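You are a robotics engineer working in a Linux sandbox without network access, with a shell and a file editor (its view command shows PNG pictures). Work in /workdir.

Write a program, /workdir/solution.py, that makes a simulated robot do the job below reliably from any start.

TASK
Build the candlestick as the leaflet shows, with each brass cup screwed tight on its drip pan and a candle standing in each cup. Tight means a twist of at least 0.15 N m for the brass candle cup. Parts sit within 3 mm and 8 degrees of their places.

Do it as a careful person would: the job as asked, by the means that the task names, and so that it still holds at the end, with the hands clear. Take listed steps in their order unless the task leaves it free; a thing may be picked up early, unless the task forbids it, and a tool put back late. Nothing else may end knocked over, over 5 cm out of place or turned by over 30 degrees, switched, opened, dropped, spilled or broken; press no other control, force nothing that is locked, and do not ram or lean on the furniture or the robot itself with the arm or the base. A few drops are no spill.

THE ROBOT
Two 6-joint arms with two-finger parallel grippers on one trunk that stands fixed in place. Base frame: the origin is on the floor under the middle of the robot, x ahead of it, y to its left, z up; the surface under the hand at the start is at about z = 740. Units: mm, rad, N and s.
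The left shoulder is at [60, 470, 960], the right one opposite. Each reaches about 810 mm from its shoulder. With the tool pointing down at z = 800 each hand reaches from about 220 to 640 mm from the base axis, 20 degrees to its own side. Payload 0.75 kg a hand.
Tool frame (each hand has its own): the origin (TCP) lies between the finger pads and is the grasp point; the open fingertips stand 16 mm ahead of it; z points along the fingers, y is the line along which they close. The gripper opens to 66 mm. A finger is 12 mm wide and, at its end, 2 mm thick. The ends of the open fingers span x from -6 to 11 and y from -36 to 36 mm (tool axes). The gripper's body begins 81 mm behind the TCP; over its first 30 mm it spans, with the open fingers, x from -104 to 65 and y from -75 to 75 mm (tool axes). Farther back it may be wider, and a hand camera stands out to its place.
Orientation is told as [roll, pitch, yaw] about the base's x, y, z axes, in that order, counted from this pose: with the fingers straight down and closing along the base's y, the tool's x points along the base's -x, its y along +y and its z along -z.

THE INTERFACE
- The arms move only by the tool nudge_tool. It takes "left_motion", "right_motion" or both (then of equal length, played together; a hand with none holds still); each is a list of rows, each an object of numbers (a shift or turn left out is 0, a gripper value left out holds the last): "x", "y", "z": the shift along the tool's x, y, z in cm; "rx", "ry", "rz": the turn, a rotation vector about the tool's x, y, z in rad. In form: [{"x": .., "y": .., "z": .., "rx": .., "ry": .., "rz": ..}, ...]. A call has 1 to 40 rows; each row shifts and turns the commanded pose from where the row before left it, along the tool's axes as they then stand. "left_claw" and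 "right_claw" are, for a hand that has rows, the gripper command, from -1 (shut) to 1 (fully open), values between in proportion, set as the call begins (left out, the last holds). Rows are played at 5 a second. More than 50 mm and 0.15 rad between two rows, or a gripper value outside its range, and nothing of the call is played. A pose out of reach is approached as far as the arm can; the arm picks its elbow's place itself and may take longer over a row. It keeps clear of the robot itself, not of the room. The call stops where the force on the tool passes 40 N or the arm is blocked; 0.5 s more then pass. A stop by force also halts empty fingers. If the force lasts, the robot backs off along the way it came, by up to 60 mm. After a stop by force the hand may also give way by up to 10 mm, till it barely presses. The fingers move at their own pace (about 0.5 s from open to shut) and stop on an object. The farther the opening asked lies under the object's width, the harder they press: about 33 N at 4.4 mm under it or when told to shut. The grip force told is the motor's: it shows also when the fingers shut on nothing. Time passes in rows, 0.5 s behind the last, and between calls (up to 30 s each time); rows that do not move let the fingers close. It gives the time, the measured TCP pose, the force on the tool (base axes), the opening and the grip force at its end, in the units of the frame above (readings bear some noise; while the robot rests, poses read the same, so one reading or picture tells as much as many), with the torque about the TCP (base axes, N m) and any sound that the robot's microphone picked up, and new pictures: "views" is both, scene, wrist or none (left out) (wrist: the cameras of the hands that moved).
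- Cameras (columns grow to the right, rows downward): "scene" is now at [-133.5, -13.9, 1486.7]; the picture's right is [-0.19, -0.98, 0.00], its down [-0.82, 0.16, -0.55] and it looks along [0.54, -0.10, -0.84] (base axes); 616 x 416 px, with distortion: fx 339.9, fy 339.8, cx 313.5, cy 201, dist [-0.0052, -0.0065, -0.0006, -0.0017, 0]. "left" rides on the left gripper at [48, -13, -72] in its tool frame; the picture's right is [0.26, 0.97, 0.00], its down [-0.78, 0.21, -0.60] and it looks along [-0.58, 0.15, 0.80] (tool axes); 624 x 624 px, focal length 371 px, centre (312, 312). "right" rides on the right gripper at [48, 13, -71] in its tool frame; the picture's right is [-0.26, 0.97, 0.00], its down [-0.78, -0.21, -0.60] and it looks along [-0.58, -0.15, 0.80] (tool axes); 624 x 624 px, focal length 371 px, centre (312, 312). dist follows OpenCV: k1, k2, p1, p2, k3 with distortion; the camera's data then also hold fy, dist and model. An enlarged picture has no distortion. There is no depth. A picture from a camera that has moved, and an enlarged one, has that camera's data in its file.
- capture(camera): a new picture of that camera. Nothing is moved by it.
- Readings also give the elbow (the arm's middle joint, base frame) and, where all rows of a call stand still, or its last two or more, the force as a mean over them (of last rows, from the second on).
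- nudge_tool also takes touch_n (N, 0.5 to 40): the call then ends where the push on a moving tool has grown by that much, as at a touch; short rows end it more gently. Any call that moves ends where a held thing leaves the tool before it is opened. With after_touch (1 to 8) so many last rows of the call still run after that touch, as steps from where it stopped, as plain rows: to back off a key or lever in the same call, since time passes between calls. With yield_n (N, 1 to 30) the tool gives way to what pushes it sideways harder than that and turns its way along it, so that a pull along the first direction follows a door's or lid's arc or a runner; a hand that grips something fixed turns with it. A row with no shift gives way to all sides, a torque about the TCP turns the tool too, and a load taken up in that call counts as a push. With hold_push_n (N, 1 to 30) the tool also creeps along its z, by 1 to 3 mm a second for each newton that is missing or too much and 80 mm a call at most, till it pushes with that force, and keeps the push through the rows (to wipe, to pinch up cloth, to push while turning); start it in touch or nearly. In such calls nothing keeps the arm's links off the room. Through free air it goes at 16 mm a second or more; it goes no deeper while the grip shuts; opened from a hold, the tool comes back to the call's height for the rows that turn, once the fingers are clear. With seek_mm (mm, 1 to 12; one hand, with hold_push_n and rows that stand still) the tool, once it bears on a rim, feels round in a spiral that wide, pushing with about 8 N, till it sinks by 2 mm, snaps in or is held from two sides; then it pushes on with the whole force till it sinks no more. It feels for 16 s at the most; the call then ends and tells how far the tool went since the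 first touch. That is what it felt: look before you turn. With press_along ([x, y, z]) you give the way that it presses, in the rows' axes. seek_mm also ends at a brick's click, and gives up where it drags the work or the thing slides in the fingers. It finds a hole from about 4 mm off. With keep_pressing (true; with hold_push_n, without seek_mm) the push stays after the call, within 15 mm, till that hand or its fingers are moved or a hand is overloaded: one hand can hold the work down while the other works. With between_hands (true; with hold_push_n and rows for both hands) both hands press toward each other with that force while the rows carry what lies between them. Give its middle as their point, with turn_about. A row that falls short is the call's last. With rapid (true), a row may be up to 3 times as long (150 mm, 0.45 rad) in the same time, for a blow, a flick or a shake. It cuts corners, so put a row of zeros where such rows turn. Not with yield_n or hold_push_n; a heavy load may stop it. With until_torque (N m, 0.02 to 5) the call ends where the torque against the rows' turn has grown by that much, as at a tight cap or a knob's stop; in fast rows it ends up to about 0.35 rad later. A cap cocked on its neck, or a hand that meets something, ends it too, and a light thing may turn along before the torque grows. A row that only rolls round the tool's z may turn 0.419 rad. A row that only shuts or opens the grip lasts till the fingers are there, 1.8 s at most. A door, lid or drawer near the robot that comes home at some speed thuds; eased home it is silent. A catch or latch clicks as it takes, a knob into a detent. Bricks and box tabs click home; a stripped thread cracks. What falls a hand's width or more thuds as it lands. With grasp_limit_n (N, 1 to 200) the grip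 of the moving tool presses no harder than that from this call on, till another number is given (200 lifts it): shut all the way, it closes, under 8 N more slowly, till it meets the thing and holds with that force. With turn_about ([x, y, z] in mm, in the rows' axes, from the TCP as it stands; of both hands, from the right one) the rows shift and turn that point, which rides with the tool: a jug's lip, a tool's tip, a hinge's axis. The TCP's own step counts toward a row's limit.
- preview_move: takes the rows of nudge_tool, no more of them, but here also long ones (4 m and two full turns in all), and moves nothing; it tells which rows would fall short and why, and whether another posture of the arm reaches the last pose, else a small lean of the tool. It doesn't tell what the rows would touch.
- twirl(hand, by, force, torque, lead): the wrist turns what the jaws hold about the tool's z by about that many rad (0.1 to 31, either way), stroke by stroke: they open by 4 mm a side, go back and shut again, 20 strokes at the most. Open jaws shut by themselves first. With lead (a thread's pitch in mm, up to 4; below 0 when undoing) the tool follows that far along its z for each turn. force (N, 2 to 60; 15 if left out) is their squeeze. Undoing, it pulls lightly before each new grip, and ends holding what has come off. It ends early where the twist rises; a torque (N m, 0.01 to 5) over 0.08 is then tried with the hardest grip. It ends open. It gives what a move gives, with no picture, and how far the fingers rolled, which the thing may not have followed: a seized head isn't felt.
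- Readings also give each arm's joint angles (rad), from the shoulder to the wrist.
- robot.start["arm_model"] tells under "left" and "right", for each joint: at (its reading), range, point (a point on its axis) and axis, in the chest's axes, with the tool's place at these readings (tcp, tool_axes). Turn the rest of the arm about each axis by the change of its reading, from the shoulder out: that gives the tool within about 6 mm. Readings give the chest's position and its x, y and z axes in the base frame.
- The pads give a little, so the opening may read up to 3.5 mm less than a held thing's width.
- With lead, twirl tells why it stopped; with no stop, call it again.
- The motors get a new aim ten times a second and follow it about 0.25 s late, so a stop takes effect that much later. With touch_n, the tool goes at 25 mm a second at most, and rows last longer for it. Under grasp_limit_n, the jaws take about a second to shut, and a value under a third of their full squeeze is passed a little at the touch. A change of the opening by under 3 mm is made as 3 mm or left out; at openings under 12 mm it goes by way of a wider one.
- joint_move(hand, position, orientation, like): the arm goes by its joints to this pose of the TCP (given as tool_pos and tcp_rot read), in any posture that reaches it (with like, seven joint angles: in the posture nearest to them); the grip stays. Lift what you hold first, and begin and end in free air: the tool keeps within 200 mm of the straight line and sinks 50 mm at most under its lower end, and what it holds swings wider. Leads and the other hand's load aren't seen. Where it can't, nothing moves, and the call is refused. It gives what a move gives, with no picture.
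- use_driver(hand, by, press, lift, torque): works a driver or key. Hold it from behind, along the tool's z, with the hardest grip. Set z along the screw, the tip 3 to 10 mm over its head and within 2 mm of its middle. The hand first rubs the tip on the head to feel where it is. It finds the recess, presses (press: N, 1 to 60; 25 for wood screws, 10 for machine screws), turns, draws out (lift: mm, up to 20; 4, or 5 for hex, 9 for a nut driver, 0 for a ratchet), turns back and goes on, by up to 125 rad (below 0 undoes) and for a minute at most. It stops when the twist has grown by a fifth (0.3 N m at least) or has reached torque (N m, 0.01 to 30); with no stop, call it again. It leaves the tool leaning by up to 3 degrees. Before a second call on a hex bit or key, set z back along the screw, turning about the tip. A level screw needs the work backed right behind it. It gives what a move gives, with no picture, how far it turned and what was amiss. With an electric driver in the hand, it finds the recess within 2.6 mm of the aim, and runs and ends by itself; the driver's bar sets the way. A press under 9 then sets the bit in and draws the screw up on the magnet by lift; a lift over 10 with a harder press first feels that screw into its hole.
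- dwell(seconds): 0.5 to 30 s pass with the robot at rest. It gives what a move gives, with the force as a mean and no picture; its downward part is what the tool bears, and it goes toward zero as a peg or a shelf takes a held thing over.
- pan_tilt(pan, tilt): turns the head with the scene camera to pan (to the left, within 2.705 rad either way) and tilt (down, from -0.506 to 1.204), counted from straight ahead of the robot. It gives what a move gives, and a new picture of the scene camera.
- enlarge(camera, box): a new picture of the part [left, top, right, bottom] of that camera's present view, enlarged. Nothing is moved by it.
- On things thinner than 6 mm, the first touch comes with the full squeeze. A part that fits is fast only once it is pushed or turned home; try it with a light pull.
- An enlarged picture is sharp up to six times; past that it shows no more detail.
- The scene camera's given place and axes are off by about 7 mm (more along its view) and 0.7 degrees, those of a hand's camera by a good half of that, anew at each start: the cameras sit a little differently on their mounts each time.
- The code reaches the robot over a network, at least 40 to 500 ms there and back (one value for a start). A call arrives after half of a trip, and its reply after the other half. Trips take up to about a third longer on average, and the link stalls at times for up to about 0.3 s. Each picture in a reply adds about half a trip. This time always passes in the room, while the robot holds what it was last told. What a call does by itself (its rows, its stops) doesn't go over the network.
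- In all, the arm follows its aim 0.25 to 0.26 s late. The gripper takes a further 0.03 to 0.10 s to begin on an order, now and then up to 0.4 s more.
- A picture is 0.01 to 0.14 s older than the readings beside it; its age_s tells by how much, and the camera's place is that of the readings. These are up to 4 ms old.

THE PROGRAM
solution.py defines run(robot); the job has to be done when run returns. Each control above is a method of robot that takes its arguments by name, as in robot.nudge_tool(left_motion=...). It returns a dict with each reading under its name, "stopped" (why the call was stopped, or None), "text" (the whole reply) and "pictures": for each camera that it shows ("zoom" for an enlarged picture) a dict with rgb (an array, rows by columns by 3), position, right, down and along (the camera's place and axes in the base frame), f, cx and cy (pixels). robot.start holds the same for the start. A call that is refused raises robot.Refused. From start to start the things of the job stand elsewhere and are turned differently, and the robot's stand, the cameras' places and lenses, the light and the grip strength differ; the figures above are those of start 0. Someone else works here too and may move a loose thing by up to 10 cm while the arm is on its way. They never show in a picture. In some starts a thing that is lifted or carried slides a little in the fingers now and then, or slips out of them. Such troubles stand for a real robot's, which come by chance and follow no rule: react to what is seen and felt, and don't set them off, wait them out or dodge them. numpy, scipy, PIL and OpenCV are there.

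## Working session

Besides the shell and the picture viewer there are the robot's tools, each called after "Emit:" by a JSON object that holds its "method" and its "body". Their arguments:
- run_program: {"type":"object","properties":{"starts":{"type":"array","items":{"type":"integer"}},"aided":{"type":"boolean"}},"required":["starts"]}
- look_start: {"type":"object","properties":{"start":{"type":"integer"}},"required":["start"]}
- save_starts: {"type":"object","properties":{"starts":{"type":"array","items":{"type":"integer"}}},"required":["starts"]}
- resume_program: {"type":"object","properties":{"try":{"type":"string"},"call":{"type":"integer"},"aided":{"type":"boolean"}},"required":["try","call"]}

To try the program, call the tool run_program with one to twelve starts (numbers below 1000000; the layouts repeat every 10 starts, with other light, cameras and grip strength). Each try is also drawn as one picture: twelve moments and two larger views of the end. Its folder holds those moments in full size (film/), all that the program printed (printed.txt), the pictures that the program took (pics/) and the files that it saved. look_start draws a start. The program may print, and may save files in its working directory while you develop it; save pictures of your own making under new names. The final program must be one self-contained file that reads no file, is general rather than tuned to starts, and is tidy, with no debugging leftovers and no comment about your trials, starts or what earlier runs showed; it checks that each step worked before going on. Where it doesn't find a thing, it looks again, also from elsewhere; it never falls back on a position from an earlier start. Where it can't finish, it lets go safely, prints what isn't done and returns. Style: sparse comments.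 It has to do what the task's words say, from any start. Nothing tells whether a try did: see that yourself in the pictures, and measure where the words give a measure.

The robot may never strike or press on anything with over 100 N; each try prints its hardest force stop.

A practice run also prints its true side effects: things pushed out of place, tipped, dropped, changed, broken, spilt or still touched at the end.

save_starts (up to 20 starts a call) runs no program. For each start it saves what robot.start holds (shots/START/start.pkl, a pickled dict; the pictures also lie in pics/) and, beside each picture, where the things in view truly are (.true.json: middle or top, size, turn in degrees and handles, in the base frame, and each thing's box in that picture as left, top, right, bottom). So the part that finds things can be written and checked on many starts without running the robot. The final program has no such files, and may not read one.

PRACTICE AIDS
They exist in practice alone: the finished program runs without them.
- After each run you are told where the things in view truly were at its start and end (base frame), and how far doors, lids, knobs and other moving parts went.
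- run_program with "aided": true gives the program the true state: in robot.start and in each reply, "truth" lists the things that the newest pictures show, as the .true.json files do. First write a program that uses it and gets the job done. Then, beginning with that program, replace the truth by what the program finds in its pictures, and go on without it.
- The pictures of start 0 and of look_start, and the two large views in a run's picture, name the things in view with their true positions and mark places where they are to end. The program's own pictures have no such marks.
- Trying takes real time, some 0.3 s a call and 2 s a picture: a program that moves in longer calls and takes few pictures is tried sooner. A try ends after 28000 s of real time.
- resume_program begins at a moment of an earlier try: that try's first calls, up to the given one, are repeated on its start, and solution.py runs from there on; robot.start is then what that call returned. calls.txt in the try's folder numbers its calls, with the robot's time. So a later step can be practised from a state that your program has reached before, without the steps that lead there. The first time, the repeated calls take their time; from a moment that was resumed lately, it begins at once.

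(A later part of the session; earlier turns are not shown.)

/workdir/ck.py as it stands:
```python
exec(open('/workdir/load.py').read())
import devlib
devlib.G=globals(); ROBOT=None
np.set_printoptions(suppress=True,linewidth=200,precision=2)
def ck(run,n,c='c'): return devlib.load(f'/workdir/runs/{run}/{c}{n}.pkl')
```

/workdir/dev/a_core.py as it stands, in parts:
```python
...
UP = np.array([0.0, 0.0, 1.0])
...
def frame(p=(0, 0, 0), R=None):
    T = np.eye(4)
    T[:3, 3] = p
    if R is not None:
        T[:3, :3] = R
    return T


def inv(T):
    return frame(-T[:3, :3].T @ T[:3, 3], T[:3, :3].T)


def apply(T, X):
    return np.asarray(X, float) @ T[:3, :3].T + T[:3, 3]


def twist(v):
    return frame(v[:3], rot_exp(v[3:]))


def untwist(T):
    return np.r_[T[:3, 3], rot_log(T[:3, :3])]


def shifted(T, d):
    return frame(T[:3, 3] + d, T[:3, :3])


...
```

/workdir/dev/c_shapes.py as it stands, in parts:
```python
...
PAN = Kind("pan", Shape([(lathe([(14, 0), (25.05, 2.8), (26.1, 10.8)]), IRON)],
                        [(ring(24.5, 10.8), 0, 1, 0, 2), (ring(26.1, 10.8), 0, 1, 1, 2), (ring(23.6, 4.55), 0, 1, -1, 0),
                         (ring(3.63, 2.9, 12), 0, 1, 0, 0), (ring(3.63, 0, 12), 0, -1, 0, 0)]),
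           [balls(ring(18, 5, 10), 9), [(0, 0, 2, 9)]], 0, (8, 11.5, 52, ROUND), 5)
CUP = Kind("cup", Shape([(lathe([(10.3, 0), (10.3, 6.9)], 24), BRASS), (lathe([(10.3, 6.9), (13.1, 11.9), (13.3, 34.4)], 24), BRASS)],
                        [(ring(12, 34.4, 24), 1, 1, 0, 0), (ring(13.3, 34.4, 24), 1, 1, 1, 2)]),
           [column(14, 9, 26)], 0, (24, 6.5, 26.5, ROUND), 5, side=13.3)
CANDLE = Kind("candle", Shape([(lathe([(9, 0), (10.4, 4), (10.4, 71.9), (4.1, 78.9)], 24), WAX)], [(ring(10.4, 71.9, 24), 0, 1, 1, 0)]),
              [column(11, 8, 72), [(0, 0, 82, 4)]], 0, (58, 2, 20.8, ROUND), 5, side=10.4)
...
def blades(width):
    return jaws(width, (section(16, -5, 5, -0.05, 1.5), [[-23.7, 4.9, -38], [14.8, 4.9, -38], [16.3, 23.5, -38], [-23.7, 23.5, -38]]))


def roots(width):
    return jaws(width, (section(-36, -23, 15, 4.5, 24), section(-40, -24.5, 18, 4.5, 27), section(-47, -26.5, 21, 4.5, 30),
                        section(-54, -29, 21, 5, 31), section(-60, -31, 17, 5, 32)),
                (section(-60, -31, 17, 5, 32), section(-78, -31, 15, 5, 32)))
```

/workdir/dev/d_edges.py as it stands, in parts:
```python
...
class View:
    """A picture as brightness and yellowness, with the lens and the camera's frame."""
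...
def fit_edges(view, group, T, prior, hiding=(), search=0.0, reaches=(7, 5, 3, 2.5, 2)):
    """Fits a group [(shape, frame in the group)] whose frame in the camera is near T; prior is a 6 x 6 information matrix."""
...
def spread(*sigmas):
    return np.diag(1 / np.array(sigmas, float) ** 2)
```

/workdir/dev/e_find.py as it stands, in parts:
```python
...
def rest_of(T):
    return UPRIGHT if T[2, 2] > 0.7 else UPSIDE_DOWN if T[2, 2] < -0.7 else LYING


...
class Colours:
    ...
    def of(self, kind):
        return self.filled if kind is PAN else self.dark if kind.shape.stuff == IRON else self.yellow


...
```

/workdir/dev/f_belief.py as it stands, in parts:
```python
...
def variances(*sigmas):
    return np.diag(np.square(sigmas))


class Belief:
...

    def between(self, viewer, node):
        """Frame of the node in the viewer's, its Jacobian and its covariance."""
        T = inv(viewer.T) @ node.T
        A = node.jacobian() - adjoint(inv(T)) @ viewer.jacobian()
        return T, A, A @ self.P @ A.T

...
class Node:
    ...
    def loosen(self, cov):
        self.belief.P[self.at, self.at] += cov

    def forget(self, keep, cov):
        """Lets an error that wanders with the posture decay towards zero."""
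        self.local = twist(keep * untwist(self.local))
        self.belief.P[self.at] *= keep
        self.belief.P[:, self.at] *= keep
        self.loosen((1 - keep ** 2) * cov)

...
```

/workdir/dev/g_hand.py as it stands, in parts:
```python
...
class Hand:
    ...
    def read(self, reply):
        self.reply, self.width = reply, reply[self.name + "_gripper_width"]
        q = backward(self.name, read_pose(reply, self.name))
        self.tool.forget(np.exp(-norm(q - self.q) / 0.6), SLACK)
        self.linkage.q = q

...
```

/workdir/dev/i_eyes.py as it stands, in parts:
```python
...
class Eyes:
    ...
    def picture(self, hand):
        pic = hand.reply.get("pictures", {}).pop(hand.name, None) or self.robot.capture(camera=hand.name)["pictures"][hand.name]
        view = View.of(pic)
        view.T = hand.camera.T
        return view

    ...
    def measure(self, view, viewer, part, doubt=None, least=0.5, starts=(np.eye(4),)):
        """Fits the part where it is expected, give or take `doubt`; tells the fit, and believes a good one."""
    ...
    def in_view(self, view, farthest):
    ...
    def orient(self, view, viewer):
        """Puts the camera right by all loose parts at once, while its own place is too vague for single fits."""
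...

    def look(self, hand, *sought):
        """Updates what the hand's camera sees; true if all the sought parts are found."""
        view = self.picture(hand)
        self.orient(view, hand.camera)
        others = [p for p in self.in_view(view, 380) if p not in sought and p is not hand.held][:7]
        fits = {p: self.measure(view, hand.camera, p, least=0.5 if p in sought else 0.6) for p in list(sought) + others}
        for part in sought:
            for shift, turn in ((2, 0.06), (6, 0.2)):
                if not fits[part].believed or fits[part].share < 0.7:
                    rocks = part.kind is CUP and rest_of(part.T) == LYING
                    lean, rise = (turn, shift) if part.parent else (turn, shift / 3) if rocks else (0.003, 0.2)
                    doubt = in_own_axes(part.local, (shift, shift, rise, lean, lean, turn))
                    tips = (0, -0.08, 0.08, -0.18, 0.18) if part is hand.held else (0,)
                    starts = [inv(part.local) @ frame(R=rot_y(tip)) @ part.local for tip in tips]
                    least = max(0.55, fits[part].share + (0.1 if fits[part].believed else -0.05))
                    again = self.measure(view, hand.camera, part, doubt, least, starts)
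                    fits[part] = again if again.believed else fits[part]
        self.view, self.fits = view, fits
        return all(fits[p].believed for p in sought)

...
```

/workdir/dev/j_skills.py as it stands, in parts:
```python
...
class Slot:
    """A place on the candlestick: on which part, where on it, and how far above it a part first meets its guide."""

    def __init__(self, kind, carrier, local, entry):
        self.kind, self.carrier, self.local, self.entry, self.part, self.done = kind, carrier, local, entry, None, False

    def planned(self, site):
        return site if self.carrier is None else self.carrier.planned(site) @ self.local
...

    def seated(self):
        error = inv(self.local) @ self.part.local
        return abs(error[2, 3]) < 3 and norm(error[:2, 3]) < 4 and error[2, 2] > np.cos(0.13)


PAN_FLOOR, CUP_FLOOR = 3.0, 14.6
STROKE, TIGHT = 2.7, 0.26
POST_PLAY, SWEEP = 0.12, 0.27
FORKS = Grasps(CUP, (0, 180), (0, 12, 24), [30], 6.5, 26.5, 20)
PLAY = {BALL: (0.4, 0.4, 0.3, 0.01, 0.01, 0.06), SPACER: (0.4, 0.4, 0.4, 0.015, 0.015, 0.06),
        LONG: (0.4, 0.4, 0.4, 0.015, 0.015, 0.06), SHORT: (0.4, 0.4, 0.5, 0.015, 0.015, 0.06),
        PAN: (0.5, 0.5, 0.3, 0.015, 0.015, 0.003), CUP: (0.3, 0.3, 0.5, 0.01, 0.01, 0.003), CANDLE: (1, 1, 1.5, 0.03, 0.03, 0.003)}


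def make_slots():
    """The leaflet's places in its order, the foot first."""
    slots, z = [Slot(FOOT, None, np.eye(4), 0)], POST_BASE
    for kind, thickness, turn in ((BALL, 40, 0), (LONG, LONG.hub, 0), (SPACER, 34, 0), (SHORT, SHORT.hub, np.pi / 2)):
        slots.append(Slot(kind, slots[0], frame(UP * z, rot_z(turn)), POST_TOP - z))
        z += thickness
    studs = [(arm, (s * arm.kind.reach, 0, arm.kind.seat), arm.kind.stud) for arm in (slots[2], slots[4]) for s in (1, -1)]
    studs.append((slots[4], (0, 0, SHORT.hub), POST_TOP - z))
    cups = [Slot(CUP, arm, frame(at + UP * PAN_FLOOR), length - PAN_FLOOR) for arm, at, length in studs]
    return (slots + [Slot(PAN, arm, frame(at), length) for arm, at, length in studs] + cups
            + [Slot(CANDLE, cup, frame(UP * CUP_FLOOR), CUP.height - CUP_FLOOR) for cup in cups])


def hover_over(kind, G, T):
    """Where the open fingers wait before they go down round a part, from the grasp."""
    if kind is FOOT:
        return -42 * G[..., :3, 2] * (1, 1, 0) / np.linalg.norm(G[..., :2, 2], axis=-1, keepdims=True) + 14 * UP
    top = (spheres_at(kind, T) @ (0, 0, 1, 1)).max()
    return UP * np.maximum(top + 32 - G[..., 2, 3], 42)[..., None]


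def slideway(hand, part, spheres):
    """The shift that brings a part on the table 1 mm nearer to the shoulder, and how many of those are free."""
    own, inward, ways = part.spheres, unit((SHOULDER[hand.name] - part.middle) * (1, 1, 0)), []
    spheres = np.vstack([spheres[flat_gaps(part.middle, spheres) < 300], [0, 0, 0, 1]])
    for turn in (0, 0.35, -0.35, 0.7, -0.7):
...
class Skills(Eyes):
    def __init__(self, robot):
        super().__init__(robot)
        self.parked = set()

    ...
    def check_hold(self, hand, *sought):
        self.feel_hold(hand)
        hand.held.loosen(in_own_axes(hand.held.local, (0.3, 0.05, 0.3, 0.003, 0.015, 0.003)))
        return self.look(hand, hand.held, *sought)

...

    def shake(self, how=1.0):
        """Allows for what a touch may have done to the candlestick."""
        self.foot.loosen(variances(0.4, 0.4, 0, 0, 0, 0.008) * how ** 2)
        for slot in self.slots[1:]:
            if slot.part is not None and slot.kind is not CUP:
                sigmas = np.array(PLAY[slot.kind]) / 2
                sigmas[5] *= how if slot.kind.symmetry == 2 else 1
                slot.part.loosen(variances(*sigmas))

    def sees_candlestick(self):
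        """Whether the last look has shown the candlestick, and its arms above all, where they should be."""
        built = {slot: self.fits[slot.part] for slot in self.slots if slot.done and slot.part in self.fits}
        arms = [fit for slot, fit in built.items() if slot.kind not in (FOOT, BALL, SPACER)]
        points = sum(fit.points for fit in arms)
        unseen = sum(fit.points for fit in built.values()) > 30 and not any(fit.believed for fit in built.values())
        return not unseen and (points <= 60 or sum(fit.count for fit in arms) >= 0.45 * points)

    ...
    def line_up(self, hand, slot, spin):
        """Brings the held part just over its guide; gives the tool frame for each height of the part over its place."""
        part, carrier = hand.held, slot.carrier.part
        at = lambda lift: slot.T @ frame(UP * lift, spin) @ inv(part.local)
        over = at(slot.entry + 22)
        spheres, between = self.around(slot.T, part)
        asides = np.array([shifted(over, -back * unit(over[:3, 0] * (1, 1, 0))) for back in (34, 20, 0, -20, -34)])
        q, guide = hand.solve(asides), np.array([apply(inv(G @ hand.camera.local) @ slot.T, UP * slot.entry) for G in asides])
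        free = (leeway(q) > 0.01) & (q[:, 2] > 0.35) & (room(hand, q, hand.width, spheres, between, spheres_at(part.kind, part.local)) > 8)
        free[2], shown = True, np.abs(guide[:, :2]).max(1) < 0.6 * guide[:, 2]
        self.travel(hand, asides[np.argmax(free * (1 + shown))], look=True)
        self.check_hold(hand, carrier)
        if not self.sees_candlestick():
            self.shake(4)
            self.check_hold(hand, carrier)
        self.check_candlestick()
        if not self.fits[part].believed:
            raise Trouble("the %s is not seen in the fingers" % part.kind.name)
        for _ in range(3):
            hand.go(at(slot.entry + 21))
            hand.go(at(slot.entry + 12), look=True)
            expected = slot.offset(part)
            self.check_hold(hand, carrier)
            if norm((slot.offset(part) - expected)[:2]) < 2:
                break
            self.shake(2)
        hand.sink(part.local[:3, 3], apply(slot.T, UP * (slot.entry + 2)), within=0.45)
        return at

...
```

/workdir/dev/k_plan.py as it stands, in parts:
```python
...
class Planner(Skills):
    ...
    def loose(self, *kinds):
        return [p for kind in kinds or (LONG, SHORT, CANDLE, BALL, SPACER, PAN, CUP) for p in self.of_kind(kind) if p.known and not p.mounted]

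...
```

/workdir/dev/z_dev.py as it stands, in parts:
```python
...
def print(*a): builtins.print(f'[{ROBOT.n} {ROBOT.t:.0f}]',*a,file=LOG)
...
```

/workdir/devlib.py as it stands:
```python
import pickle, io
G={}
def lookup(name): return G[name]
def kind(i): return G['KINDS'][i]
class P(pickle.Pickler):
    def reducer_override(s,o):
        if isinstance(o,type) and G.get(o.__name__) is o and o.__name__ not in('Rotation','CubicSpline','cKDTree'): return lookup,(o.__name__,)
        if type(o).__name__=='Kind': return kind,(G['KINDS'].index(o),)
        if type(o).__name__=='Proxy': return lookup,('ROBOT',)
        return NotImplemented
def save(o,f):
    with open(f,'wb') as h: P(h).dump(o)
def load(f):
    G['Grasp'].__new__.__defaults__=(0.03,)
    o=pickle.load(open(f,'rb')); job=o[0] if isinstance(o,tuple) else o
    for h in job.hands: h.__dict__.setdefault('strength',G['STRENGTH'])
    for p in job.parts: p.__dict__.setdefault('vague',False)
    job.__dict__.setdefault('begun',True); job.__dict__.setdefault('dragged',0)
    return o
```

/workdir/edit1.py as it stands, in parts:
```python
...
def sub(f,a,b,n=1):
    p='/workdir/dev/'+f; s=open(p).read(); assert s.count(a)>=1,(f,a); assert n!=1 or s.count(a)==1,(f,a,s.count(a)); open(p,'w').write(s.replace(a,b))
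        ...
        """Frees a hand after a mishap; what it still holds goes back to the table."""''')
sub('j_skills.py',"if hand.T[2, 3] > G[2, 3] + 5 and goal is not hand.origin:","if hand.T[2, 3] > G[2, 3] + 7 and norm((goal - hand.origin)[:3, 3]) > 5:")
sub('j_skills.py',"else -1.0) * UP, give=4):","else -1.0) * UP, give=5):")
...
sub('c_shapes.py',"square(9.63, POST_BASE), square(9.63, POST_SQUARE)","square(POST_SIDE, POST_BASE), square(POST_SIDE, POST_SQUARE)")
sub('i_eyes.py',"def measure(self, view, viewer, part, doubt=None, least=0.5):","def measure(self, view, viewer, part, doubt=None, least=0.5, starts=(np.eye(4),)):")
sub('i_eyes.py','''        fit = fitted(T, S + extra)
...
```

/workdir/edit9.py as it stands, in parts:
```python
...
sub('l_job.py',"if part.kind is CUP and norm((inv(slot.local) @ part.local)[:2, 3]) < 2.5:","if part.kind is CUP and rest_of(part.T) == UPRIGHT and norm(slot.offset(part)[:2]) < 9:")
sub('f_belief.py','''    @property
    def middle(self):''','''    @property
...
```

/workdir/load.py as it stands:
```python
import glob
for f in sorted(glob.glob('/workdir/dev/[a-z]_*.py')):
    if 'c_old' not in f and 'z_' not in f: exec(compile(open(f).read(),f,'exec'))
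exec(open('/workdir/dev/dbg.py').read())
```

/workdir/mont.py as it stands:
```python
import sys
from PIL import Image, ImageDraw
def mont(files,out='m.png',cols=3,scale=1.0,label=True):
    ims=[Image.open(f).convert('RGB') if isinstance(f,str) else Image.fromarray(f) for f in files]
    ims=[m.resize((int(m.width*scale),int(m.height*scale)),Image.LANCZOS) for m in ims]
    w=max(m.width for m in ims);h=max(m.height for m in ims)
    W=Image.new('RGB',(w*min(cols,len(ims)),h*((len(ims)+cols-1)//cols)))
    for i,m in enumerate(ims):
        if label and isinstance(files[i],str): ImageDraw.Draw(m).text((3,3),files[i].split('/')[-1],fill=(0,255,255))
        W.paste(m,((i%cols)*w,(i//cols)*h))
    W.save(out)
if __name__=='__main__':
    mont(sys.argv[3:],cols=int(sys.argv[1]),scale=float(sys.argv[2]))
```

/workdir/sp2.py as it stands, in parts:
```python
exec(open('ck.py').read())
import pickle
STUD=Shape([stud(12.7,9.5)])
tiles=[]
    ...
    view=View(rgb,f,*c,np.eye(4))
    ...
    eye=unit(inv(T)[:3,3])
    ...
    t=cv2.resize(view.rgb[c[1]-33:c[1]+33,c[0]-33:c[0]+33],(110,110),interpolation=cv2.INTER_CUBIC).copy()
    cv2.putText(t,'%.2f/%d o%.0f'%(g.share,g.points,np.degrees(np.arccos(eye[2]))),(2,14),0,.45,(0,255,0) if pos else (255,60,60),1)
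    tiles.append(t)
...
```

View /workdir/m.png

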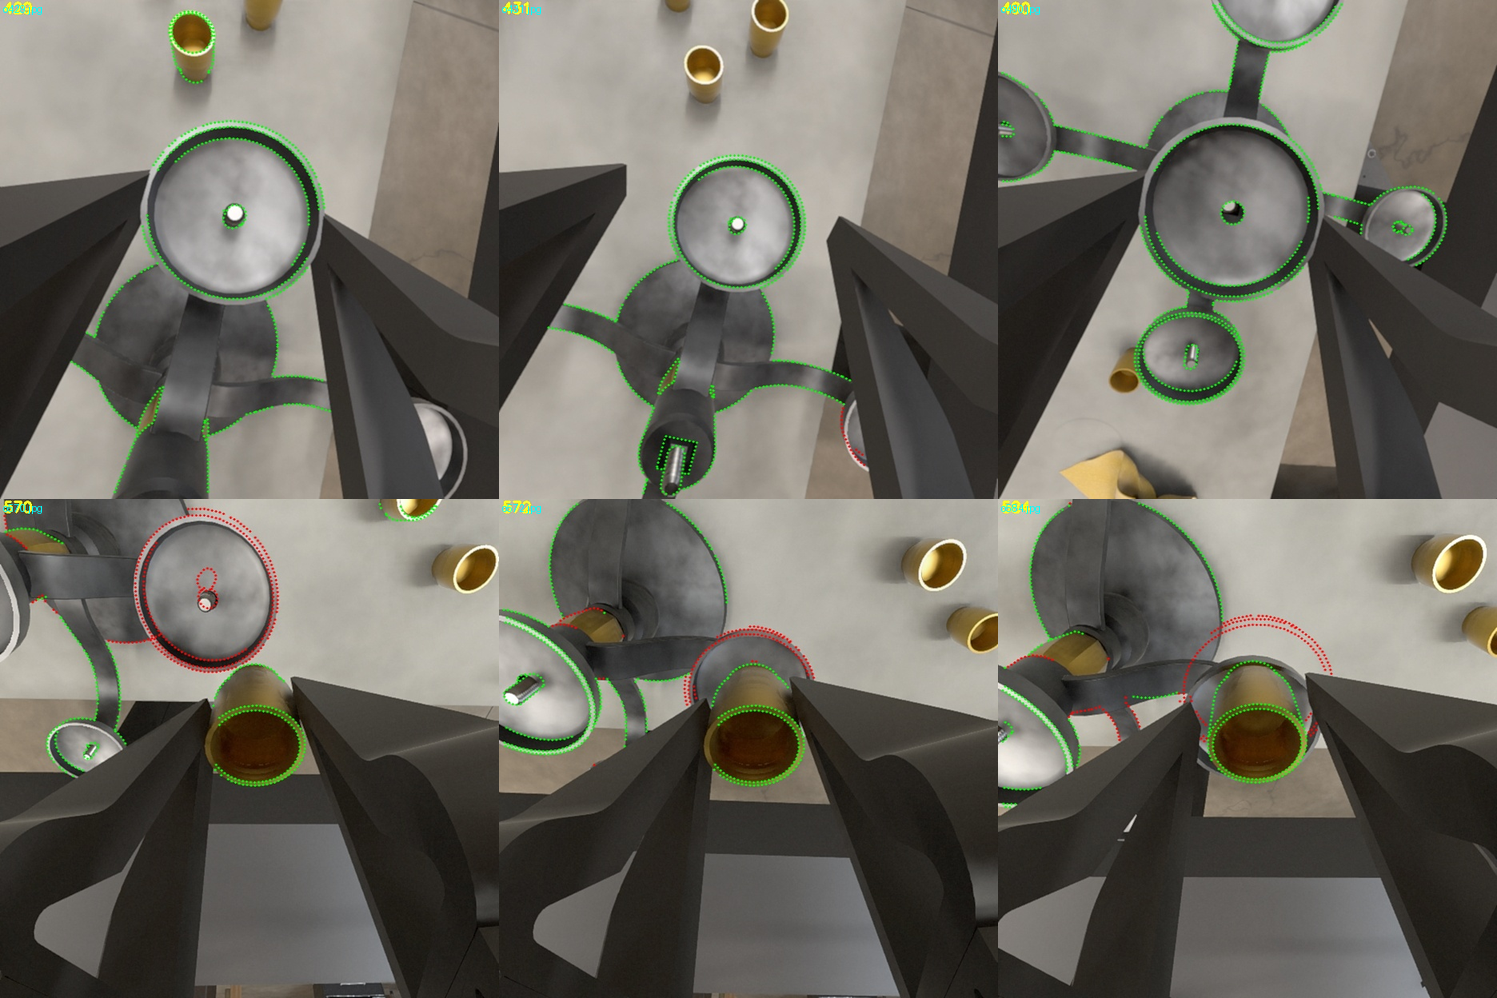

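```bash
cd /workdir; awk -F'[][ ]' '$2>=516 && $2<=530' runs/037_start55/log.txt | cut -c1-200 | grep -v offset | head -16; echo; grep -aE "PICK.*candle|Trying|INJECT|adopt|PEER|DOWN" runs/037_start52/log.txt | tail -32 | cut -c1-170 | head -24; cat x_inject.py; sed -n '1,/^class Ground/p' dev/h_plan.py
```

```text
[516 981]   grip 65 -> 65.3 0.1
[517 983]   look l pan0.99/254 d[-0.1 -1.9  0.2] r[ 0.1  0.1 -1. ] e[ 0.2 -1.7  1.6] sho0.64! lon0.94 foo1.00 spa0.00! bal0.00! can0.98 pan0.60!
[518 984]   seated (array([-0.8,  0. ,  0. ]), array([ 0.1,  0.2, -0. ]))
[518 984] STEP cpu 65 wall 2079 rss 201
[518 984] PICK left pan rest 0 [291.3  90.1 745.4] open 62 tilt 45 q [-0.7 -0.6  1.6 -1.1  0.9 -0.9]
[518 984] Trying again: no free way for the left hand.
[518 984] STEP cpu 66 wall 2080 rss 230
[518 984] RECOVER left None
[519 986] PICK left pan rest 0 [291.3  90.1 745.4] open 62 tilt 45 q [-0.7 -0.6  1.6 -1.1  0.9 -0.9]
[519 986] Trying again: no free way for the left hand.
[519 986] STEP cpu 66 wall 2083 rss 230
[519 986] RECOVER left None
[519 986] PICK left pan rest 0 [291.3  90.1 745.4] open 62 tilt 45 q [-0.7 -0.6  1.6 -1.1  0.9 -0.9]
[519 986] Trying again: no free way for the left hand.
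[519 986] STEP cpu 67 wall 2083 rss 230
[519 986] RECOVER left None

[216 476] DOWN [451. 218. 740.] rest 0
[237 520] DOWN [ 397. -250.  740.] rest 0
[248 542] PEER [486.9  87.4 818.6] ()
[251 553] PEER [487.1  87.6 818.6] ()
[883 1808] PICK right candle rest 0 [ 480.8 -283.3  779.5] open 37.8 tilt 28 q [ 0.2 -0.8  1.6  0.6  0.8  1.3]
[892 1824] INJECT 0 [ 482.6 -283.2  811.3]
[894 1828] Trying again: the hand was stopped: dropped on purpose.
[895 1829] Trying again: the candle slipped out of the fingers.
[902 1832]   adopt: unknown []
[902 1832] PICK right candle rest 0 [ 485.7 -194.2  779.4] open 37.8 tilt 28 q [ 0.5 -0.8  1.6  0.6  0.4  2.1]
[942 1901] PICK left candle rest 0 [594.8  74.  779.4] open 37.8 tilt 28 q [-0.6 -0.3  0.6 -0.3  0.9 -2.5]
[980 1973] PICK left candle rest 0 [599.8  23.6 779.4] open 37.8 tilt 36 q [-0.6 -0.2  0.5 -0.4  0.8 -2.5]
[1017 2047] PICK right candle rest 0 [ 641.4 -240.4  779.4] open 37.8 tilt 10 q [ 0.4 -0.3  0.5 -0.2  1.2 -2.7]
[1058 2124] Trying again: no way is found to go on.
[1066 2130]   adopt: unknown []
[1066 2130] Trying again: no way is found to go on.
[1072 2130]   adopt: unknown []
[1072 2130] Trying again: no way is found to go on.
[1078 2130]   adopt: unknown []
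[1078 2130] Trying again: no way is found to go on.
[1084 2130]   adopt: unknown []
[1084 2130] Trying again: no way is found to go on.
[1090 2130]   adopt: unknown []
[1090 2130] Trying again: no way is found to go on.
# practice only: drop the first candle on purpose, to exercise the recovery
MODE=int(abs(hash(os.getcwd()))%2) if not os.getcwd()[-1].isdigit() else int(os.getcwd()[-1])%2
DONE=[]
def drop(h):
    DONE.append(1); print('INJECT',MODE,h.held.middle); o=h.opening
    h.play([{"z":0.0}]*4,40); h.play([{"z":0.0}]*3,0)
    raise Trouble('the hand was stopped: dropped on purpose')
_fit=Skills.fit_on
def fit_on(job,h,slot,spin):
    if slot.kind is CANDLE and not DONE:
        if MODE:
            load=spheres_at(CANDLE,h.held.local); goal=slot.T@frame(UP*(slot.entry+22),spin)@inv(h.held.local)
            path=route(h,goal,h.width,job.obstacles(h.held),load); X=h.pose(path)[:,:3,3]
            d=np.linalg.norm((X-X[0])[:,:2],axis=1); h.follow(path[:int(np.argmax(d>0.3*d[-1]))+1],0.8)
        drop(h)
    return _fit(job,h,slot,spin)
Skills.fit_on=fit_on

# ---------------------------------------------------------------- room around the gripper

# Boxes in the tool frame: x from, x to, half width (for the fingers: beyond their inner face), z from, z to, whether it widens backwards.
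FINGERS = np.array([(-5, 5, 1.5, -40, 16, 1), (-31, 21, 32, -80, -40, 0)])
BODY = np.array([(-33, 30, 76, -106, -78, 0), (-108, -30, 28, -140, -95, 0), (26, 64, 30, -100, -64, 0), (-42, 42, 42, -245, -100, 0)])
PLATFORM_FRONT, PLATFORM_TOP = 178.0, 862.0
NOTHING = np.zeros((0, 4))


def flat_gaps(X, spheres):
    """Distance seen from above between points and spheres."""
    return np.linalg.norm(X[..., None, :2] - spheres[:, :2], axis=-1) - spheres[:, 3]


def box_gap(G, boxes, spheres):
    """For each tool frame, the least distance between the boxes and the spheres."""
    low, high = G[:, :3, 3].min(0) - (260, 260, 90), G[:, :3, 3].max(0) + (260, 260, 300)
    spheres = spheres[((spheres[:, :3] > low) & (spheres[:, :3] < high)).all(1)].astype(np.float32)
    if not len(spheres):
        return np.full(len(G), 99.0)
    G = G.astype(np.float32)
    x, y, z = (G[:, :3, :3].transpose(0, 2, 1) @ (spheres[:, :3].T - G[:, :3, 3:])).transpose(1, 0, 2)
    y, least = np.abs(y), np.float32(1e6)
    for x0, x1, half, z0, z1, widens in boxes.astype(np.float32):
        level = np.clip(z, z0, z1)
        if widens:
            x0, x1, half = x0 - 0.346 * (z1 - level), x1 + 0.209 * (z1 - level), half + 0.407 * (z1 - level)
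        least = np.minimum(least, ((x - np.clip(x, x0, x1)) ** 2 + np.maximum(y - half, 0) ** 2) * (1 - 0.14 * widens) + (z - level) ** 2)
    return (np.sqrt(least) - spheres[:, 3]).min(1).astype(float)


def room(hand, q, opening, spheres, between=NOTHING, load=NOTHING):
    """Least clearance at each posture; `between` may lie between the fingers, `load` rides in the tool frame."""
    G = hand.pose(q)
    boxes = np.vstack([FINGERS + (0, 0, opening / 2, 0, 0, 0), BODY])
    X = G[:, :3, :3] @ np.vstack([grid(b[:2], (-b[2], b[2]), b[3:5]) for b in boxes[1:]]).T + G[:, :3, 3:]
    elbow, wrist, _ = links(hand.name, q + hand.linkage.bias[:6])
    gaps = [box_gap(G, boxes, spheres), box_gap(G, BODY, between), 1.5 * (X[:, 2].min(1) - TABLE),
            np.maximum(X[:, 0] - PLATFORM_FRONT, X[:, 2] - PLATFORM_TOP).min(1),
            np.maximum(wrist[:, 0] - PLATFORM_FRONT - 14, wrist[:, 2] - PLATFORM_TOP - 75)]
    tall = np.vstack([spheres, between])
    tall = tall[tall[:, 2] + tall[:, 3] > min(wrist[:, 2].min(), elbow[:, 2].min()) - 80]
    if len(tall):
        along, offset = (elbow - wrist)[:, None] / FORE, tall[:, :3] - wrist[:, None]
        offset = offset - along * np.clip((offset * along).sum(2, keepdims=True), 0, FORE)
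        gaps.append((np.linalg.norm(offset, axis=2) - tall[:, 3] - 45).min(1))
    if len(load):
        for_each = [np.c_[apply(T, load[:, :3]), load[:, 3]] for T in G]
        gaps.append([min(gap(L, spheres[np.abs(spheres[:, :3] - L[0, :3]).max(1) < 190]), (L[:, 2] - L[:, 3]).min() - TABLE + 8) for L in for_each])
    return np.min(gaps, 0)


def raised(hand, T, level):
    """The tool frame lifted to that height, and drawn in where the arm is too short."""
    T = shifted(T, UP * max(level - T[2, 3], 0))
    w = T[:3, 3] - WRIST * T[:3, 2] - SHOULDER[hand.name]
    excess = norm(w[:2]) - np.sqrt(max(592 ** 2 - w[2] ** 2, 1e4))
    return shifted(T, -max(excess, 0) * unit(w * (1, 1, 0))) if T[2, 3] <= level + 1 else T


def route(hand, goal, opening, spheres, load=NOTHING):
    """The lowest joint path to the goal that keeps clear of the spheres; from a cramped place it begins with a step aside."""
    end, best = hand.posture(goal), (-1e9, None)
    for aside in np.vstack([np.zeros(3), ring(20, 0, 8)]):
        start = shifted(hand.T, aside)
        first = hand.line(hand.q, start) if aside.any() else [hand.q]
        for level in (0, 835, 865, 900, 940, 990, 1050, 1110):
            if 0 < level < min(start[2, 3], goal[2, 3]) + 5:
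                continue
            up = hand.line(first[-1], raised(hand, start, level)) if level else first[-1:]
            down = hand.line(end, raised(hand, goal, level))[::-1] if level else [end]
            across = np.linspace(up[-1], down[0], int(np.abs(up[-1] - down[0]).max() / 0.035) + 2)
            path = np.vstack([hand.q, first, up, across, down, end])
            X = hand.pose(path)[:, :3, 3]
            gaps = room(hand, path, opening, spheres, load=load)
            needed = np.minimum.reduce([np.full(len(X), 20.0), gaps[0] - 2 + 0.25 * np.linalg.norm(X - X[0], axis=1),
                                        gaps[-1] - 2 + 0.25 * np.linalg.norm(X - X[-1], axis=1)])
            spare = min((gaps - needed).min(), 200 * (leeway(path).min() - min(leeway(path[[0, -1]]).min(), 0) + 0.06))
            if spare >= 0:
                return path
            best = max(best, (spare - 3 * aside.any(), path), key=lambda b: b[0])
        if best[0] > -3:
            break
    if best[0] < -10:
        raise Trouble("no free way for the %s hand" % hand.name)
    return best[1]


class Ground:
```

```bash
cd /workdir; ls runs/037_start52/s*.jpg | tr '\n' ' '; python3 mont.py 2 0.62 runs/037_start52/s901.jpg runs/037_start52/s1065.jpg 2>&1 | tail -1; cat > t.py <<'E'
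exec(open('ck.py').read())
import os
n=max(int(f[1:-4]) for f in os.listdir('runs/037_start52') if f[0]=='c' and f.endswith('.pkl') and int(f[1:-4])<1060)
job=ck('037_start52',n)
for p in job.loose(): print(p.kind.name,p.middle,rest_of(p.T),p.vague)
E
python3 t.py
```

```text
runs/037_start52/s1066.jpg runs/037_start52/s1072.jpg runs/037_start52/s1078.jpg runs/037_start52/s1084.jpg runs/037_start52/s1090.jpg runs/037_start52/s1096.jpg runs/037_start52/s1102.jpg runs/037_start52/s1108.jpg runs/037_start52/s1114.jpg runs/037_start52/s9.jpg runs/037_start52/s902.jpg FileNotFoundError: [Errno 2] No such file or directory: 'runs/037_start52/s901.jpg'
candle [ 844.68 -480.3   750.4 ] 1 True
```

View /workdir/m.png

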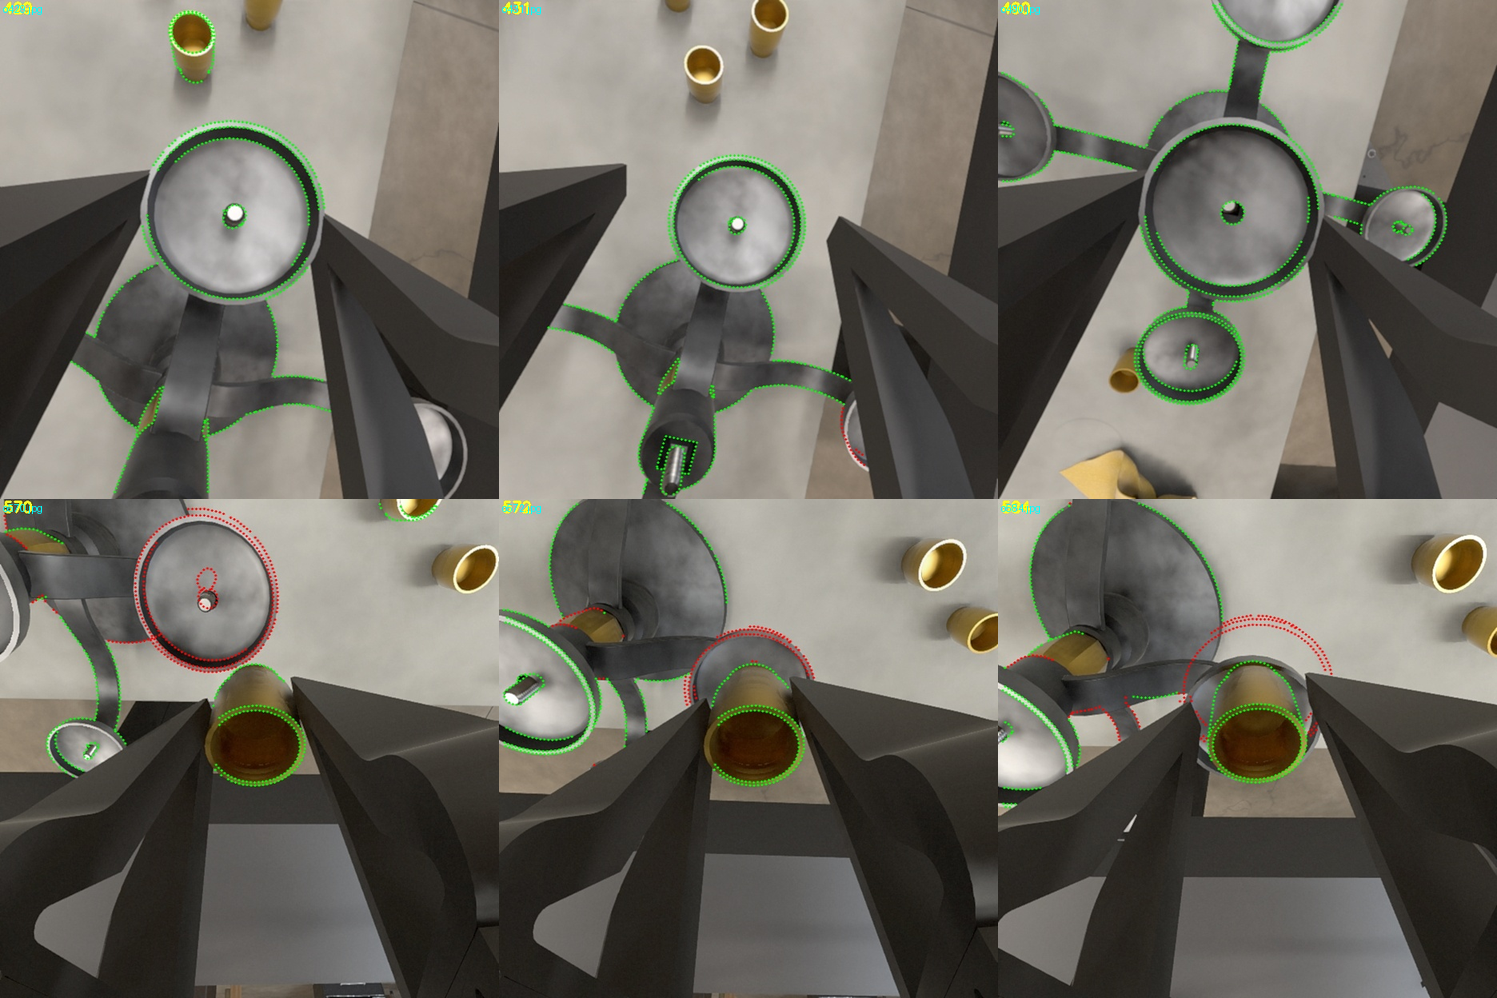

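```bash
cd /workdir; cp -r dev dev_bak8; grep -a " look " runs/037_start55/log.txt | awk -F'[][ ]' '$2>395 && $2<470{printf "%s ",$2}'; echo; ls runs/037_start55/pics | grep png | awk -F_ '$1>390 && $1<470{printf "%s ",$0}'; echo; awk '$1>395 && $1<470 && $4!="nudge_tool"{printf "%s:%s ",$1,$4}' runs/037_start55/calls.txt; echo; python3 - <<'E'
import pickle
for r in pickle.load(open('cs.pkl','rb')):
    if r[2][:3]=='035' and (r[5][0]=='F' or r[4]>2 or not r[1]): print(*r)
E
head -12 edit1.py; sed -n '/^def detect/,$p' dev/e_find.py | head -70; grep -n "^BENCH" dev/*.py
```

```text
396 407 409 411 417 419 433 435 438 439 440 448 455 457 467 469 
392_right.png 395_left.png 403_left.png 405_left.png 427_left.png 429_left.png 438_left.png 441_left.png 452_left.png 454_left.png 456_left.png 462_left.png 464_left.png 
407:capture 433:capture 442:enlarge 443:enlarge 444:enlarge 445:enlarge 446:enlarge 447:enlarge 467:capture 
lon 1 03530 523 2 F [-1.8, 2.6] 3.5 0.83 4
sho 1 03530 646 4 FTT [-0.9, 3.4] 1.7 0.91 4
foo 1 03530 805 2 F [1.4, 7.0] 4.3 0.91 4
foo 1 03531 930 2 F [0.8, 6.6] 4.1 0.85 4
foo 1 03532 816 2 F [3.1, 12.7] 3.9 0.93 4
foo 1 03534 804 2 F [2.7, 15.7] 3.9 0.93 4
foo 1 03535 862 2 F [0.6, 1.4] 4.2 0.93 4
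foo 1 03539 748 2 F [-0.2, 6.0] 4.4 0.84 4
import re
def sub(f,a,b,n=1):
    p='/workdir/dev/'+f; s=open(p).read(); assert s.count(a)>=1,(f,a); assert n!=1 or s.count(a)==1,(f,a,s.count(a)); open(p,'w').write(s.replace(a,b))
sub('a_core.py',"from scipy.spatial import cKDTree","from scipy.optimize import least_squares\nfrom scipy.spatial import cKDTree")
# float side, bounded IK
sub('g_hand.py',"np.zeros(6, int), np.zeros(6), 66.0","np.zeros(6), np.zeros(6), 66.0")
sub('g_hand.py',"        return leads[side, np.arange(6)] + self.trim","        return leads[0] + side * (leads[1] - leads[0]) + self.trim")
sub('g_hand.py','''    def lead(self, q, side):''','''    def posture(self, T, near=None):
        """Joint angles for the tool frame; at the joints' limits the tool leans rather than miss its place."""
        q = self.solve(T)
        if leeway(q) > -0.09 and (near is None or np.abs(q - near).max() < 0.5):
            return q
def detect(view, wanted, known, hiding=(), region=BENCH, colours=None, barred=lambda X: False):
    """Finds the wanted parts {kind: (how many, rests)} beside the known ones [(kind, frame)]."""
    colours = colours or Colours(view)
    camera, known, found = inv(view.T), list(known), []
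    bodies = lambda: [(kind.shape, camera @ T) for kind, T in known] + list(hiding)
    missing = lambda kind: wanted[kind][0] - sum(s.kind is kind for s in found)
    free = lambda kind, T: not barred(apply(T, kind.shape.middle)) and all(gap(spheres_at(kind, T), spheres_at(*k)) > -7 for k in known)
    for least in (0.72, 0.5):
        taken, sightings = view.silhouette(bodies()).astype(np.float32), []
        for kind, (_, rests) in wanted.items():
            if missing(kind):
                places = [T for _, T in proposals(view, colours.of(kind), kind, rests, taken, region) if free(kind, T)]
                tries = (missing(kind) + 7) * min(4, sum(len(yaws_of(kind, rest)) for rest in rests))
                sightings += [Sighting(view, colours, kind, T, bodies()) for T in places[:tries]]
        for s in sorted(sightings, key=lambda s: -s.merit):
            if s.merit > least and missing(s.kind) and free(s.kind, s.T):
                rivals = [r for r in sightings if r.kind is s.kind and r.merit > 0.7 * s.merit and gap(*[spheres_at(s.kind, o.T) for o in (r, s)]) < -15]
                s = max([s] + [r for r in rivals if rest_of(r.T) != rest_of(s.T) and free(r.kind, r.T)], key=lambda r: r.evidence)
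                found.append(s)
                known.append((s.kind, s.T))
    return found
dev/e_find.py:4:BENCH = np.array([[190.0, -520.0], [830.0, 620.0]])
```

```bash
cd /workdir; cat > edit10.py <<'E'
exec(open('edit1.py').read().split("sub('a_core")[0])
# belief: snapshots, forgetting towards a home
sub('f_belief.py','''    def between(self, viewer, node):''','''    def save(self):
        return self.P.copy(), [dict(vars(node)) for node in self.nodes]

    def restore(self, saved):
        self.P = saved[0].copy()
        for node, state in zip(self.nodes, saved[1]):
            vars(node).update(state)

    def between(self, viewer, node):''')
sub('f_belief.py','''    def forget(self, keep, cov):
        """Lets an error that wanders with the posture decay towards zero."""
        self.local = twist(keep * untwist(self.local))
        self.belief.P[self.at] *= keep
        self.belief.P[:, self.at] *= keep
''','''    def forget(self, keep, cov, home=np.eye(4)):
        """Lets an offset that wanders about its home decay towards it."""
        keep = keep * np.ones(6)
        self.local = home @ twist(keep * untwist(inv(home) @ self.local))
        self.belief.P[self.at] *= keep[:, None]
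        self.belief.P[:, self.at] *= keep
''')
sub('j_skills.py','''    def shake(self, how=1.0):
        """Allows for what a touch may have done to the candlestick."""
        self.foot.loosen(variances(0.4, 0.4, 0, 0, 0, 0.008) * how ** 2)
        for slot in self.slots[1:]:
            if slot.part is not None and slot.kind is not CUP:
                sigmas = np.array(PLAY[slot.kind]) / 2
                sigmas[5] *= how if slot.kind.symmetry == 2 else 1
                slot.part.loosen(variances(*sigmas))

''','')
sub('i_eyes.py','''    def look(self, hand, *sought):
        """Updates what the hand's camera sees; true if all the sought parts are found."""
        view = self.picture(hand)
        self.orient(view, hand.camera)
        others = [p for p in self.in_view(view, 380) if p not in sought and p is not hand.held][:7]
        fits = {p: self.measure(view, hand.camera, p, least=0.5 if p in sought else 0.6) for p in list(sought) + others}
        for part in sought:
            for shift, turn in ((2, 0.06), (6, 0.2)):
''','''    def seated(self):
        return [slot.part for slot in self.slots[1:] if slot.done]

    def shake(self, how=1.0):
        """Allows for what a touch may have done to the candlestick; its parts fall back level, but keep their turn."""
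        self.foot.loosen(variances(0.4, 0.4, 0, 0, 0, 0.008) * how ** 2)
        for slot in self.slots[1:]:
            if slot.done:
                slot.part.forget(np.r_[[0.87 ** how ** 2] * 5, 1], variances(*PLAY[slot.kind]), slot.local)
                slot.part.loosen(variances(0, 0, 0, 0, 0, PLAY[slot.kind][5] / 2 * (min(how, 4) if slot.kind.symmetry == 2 else 1)))

    def refit(self, view, viewer, fits, least):
        """Where the picture belies the candlestick, tries whether one that has slid, turned or swung explains more of it."""
        built = [p for p in fits if p.mounted or p is self.foot]
        belied = [p for p in built if p in self.seated() + [self.foot] and fits[p].points >= 30 and fits[p].share * fits[p].believed < 0.65]
        worth = lambda some: sum(some[p].count for p in built if some[p].believed)
        before = self.belief.save()
        best = 1.08 * worth(fits) + 12, before, fits
        for first in sorted(belied, key=lambda p: -fits[p].points)[:2]:
            self.belief.restore(before)
            self.shake(6)
            view.T = viewer.T
            again = {p: self.measure(view, viewer, p, least=least(p)) for p in sorted(built, key=lambda p: p is not first)}
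            best = max(best, (worth(again), self.belief.save(), {**fits, **again}), key=lambda b: b[0])
        self.belief.restore(best[1])
        view.T = viewer.T
        return best[2]

    def look(self, hand, *sought):
        """Updates what the hand's camera sees; true if all the sought parts are found."""
        view, least = self.picture(hand), lambda p: 0.5 if p in sought else 0.6
        self.orient(view, hand.camera)
        others = [p for p in self.in_view(view, 380) if p not in sought and p is not hand.held][:7]
        fits = {p: self.measure(view, hand.camera, p, least=least(p)) for p in list(sought) + others}
        if self.slots[2].done:
            fits = self.refit(view, hand.camera, fits, least)
        for part in [p for p in sought if p not in self.seated()]:
            for shift, turn in ((2, 0.06), (6, 0.2)):
''')
sub('i_eyes.py','''                    least = max(0.55, fits[part].share + (0.1 if fits[part].believed else -0.05))
                    again = self.measure(view, hand.camera, part, doubt, least, starts)
''','''                    better = max(0.55, fits[part].share + (0.1 if fits[part].believed else -0.05))
                    again = self.measure(view, hand.camera, part, doubt, better, starts)
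''')
# line-up: the pan marks the cup's place
sub('j_skills.py','''        self.kind, self.carrier, self.local, self.entry, self.part, self.done = kind, carrier, local, entry, None, False
''','''        self.kind, self.carrier, self.local, self.entry, self.part, self.done = kind, carrier, local, entry, None, False
        self.marks = [carrier] if pan is None else [pan, carrier]
''')
sub('j_skills.py','def __init__(self, kind, carrier, local, entry):','def __init__(self, kind, carrier, local, entry, pan=None):')
sub('j_skills.py','''    cups = [Slot(CUP, arm, frame(at + UP * PAN_FLOOR), length - PAN_FLOOR) for arm, at, length in studs]
    return (slots + [Slot(PAN, arm, frame(at), length) for arm, at, length in studs] + cups
            + [Slot(CANDLE, cup, frame(UP * CUP_FLOOR), CUP.height - CUP_FLOOR) for cup in cups])
''','''    pans = [Slot(PAN, arm, frame(at), length) for arm, at, length in studs]
    cups = [Slot(CUP, pan.carrier, shifted(pan.local, UP * PAN_FLOOR), pan.entry - PAN_FLOOR, pan) for pan in pans]
    return slots + pans + cups + [Slot(CANDLE, cup, frame(UP * CUP_FLOOR), CUP.height - CUP_FLOOR) for cup in cups]
''')
sub('j_skills.py','part, carrier = hand.held, slot.carrier.part','part, marks = hand.held, [mark.part for mark in slot.marks]')
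sub('j_skills.py','''        self.check_hold(hand, carrier)
        if not self.sees_candlestick():
            self.shake(4)
            self.check_hold(hand, carrier)
''','''        self.check_hold(hand, *marks)
        if not self.sees_candlestick():
            self.shake(4)
            self.check_hold(hand, *marks)
''')
sub('j_skills.py','''            self.check_hold(hand, carrier)
            if norm''','''            self.check_hold(hand, *marks)
            if norm''')
E
python3 edit10.py; cat > pm.py <<'E'
import cv2,glob,os,numpy as np,pickle,sys
def small(p,g=1): return ((cv2.resize(cv2.imread(p),(39,39),interpolation=cv2.INTER_AREA)/255.)**g).ravel()
M={}
for d in sorted(glob.glob('runs/03[57]_start*')):
    P=[p for p in glob.glob(d+'/pics/*.png') if 'left' in p or 'right' in p]; A=np.array([small(p,0.7) for p in P]); m={}
    O=glob.glob(d+'/o*.jpg')
    for o in O:
        e=np.median(np.abs(A-small(o)),axis=1)+np.mean(np.abs(A-small(o)),axis=1)
        if e.min()<0.014: m[int(os.path.basename(o)[1:-4])]=(P[e.argmin()][:-4],e.min())
    M[d[5:]]=m; print(d[5:],len(P),len(O),len(m),end='; ')
pickle.dump(M,open('pm.pkl','wb'))
print({k:v[0][-9:] for k,v in sorted(M['037_start55'].items()) if 390<k<470})
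E
python3 pm.py
```

```text
035_start30 177 165 165; 035_start31 196 181 168; 035_start32 195 176 172; 035_start33 77 58 58; 035_start34 184 170 168; 035_start35 183 172 169; 035_start36 476 461 460; 035_start37 142 134 134; 035_start38 80 71 71; 035_start39 172 156 153; 037_start33 145 135 134; 037_start43 133 123 123; 037_start50 170 158 157; 037_start51 202 186 185; 037_start52 180 165 165; 037_start53 175 167 166; 037_start54 178 167 161; 037_start55 95 87 87; 037_start56 170 158 146; 037_start57 196 187 187; 037_start58 191 181 180; 037_start59 210 201 200; {394: '/438_left', 396: '/441_left', 407: '/452_left', 409: '/454_left', 411: '/456_left', 417: '/462_left', 419: '/464_left', 433: '/479_left', 435: '/481_left', 438: '/484_left', 439: '/485_left', 440: '/486_left', 448: '/494_left', 455: '/502_left', 457: '/504_left', 467: '/514_left', 469: '/516_left'}
```

```bash
cd /workdir; cat > sp.py <<'E'
exec(open('ck.py').read())
import pickle,os,json
rows=pickle.load(open('pf.pkl','rb')); M=pickle.load(open('pm.pkl','rb'))
out=[]
for r in rows:
    if r[0]=='foo': continue
    n=int(r[3]); m=M[r[2]]
    if n not in m: continue
    name=m[n][0].split('_')[-1]
    cs=max(int(f[1:-4]) for f in os.listdir(f'runs/{r[2]}') if f[0]=='c' and f.endswith('.pkl') and int(f[1:-4])<=n)
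    job=ck(r[2],cs); hand=[h for h in job.hands if h.name==name][0]
    for k,pos in ((max(k for k in m if k<n),0),(n,1)):
        p=m[k][0]
        pic=json.load(open(p+'.json')); pic['rgb']=cv2.imread(p+'.png')[...,::-1]
        view=View.of(pic)
        tool=inv(hand.camera.local)
        R=view.T[:3,:3].T
        T=frame(apply(tool,(0,0,11.5))-R@(UP*8),R)
        fing=[(blades(49.6),tool),(roots(49.6),tool)]
        fit=max((fit_edges(view,[(PAN.shape,np.eye(4))],shifted(T,(0,0,dz)),spread(5,5,5,.08,.08,.003),fing,30,(9,6,4,3,2)) for dz in(-4,0,4)),key=lambda f:f.share)
        if fit.share>0.6: out.append((r,pos,view.rgb,view.f,view.c,fit.T,fit.share,fing[0][1]))
pickle.dump(out,open('sp.pkl','wb'))
E
python3 sp.py; sed -i 's/(0,255,0) if pos else (255,60,60)/((0,255,0) if r[1] else (255,255,0)) if pos else (255,60,60)/' sp2.py; python3 sp2.py
```

```text
(no output)
```

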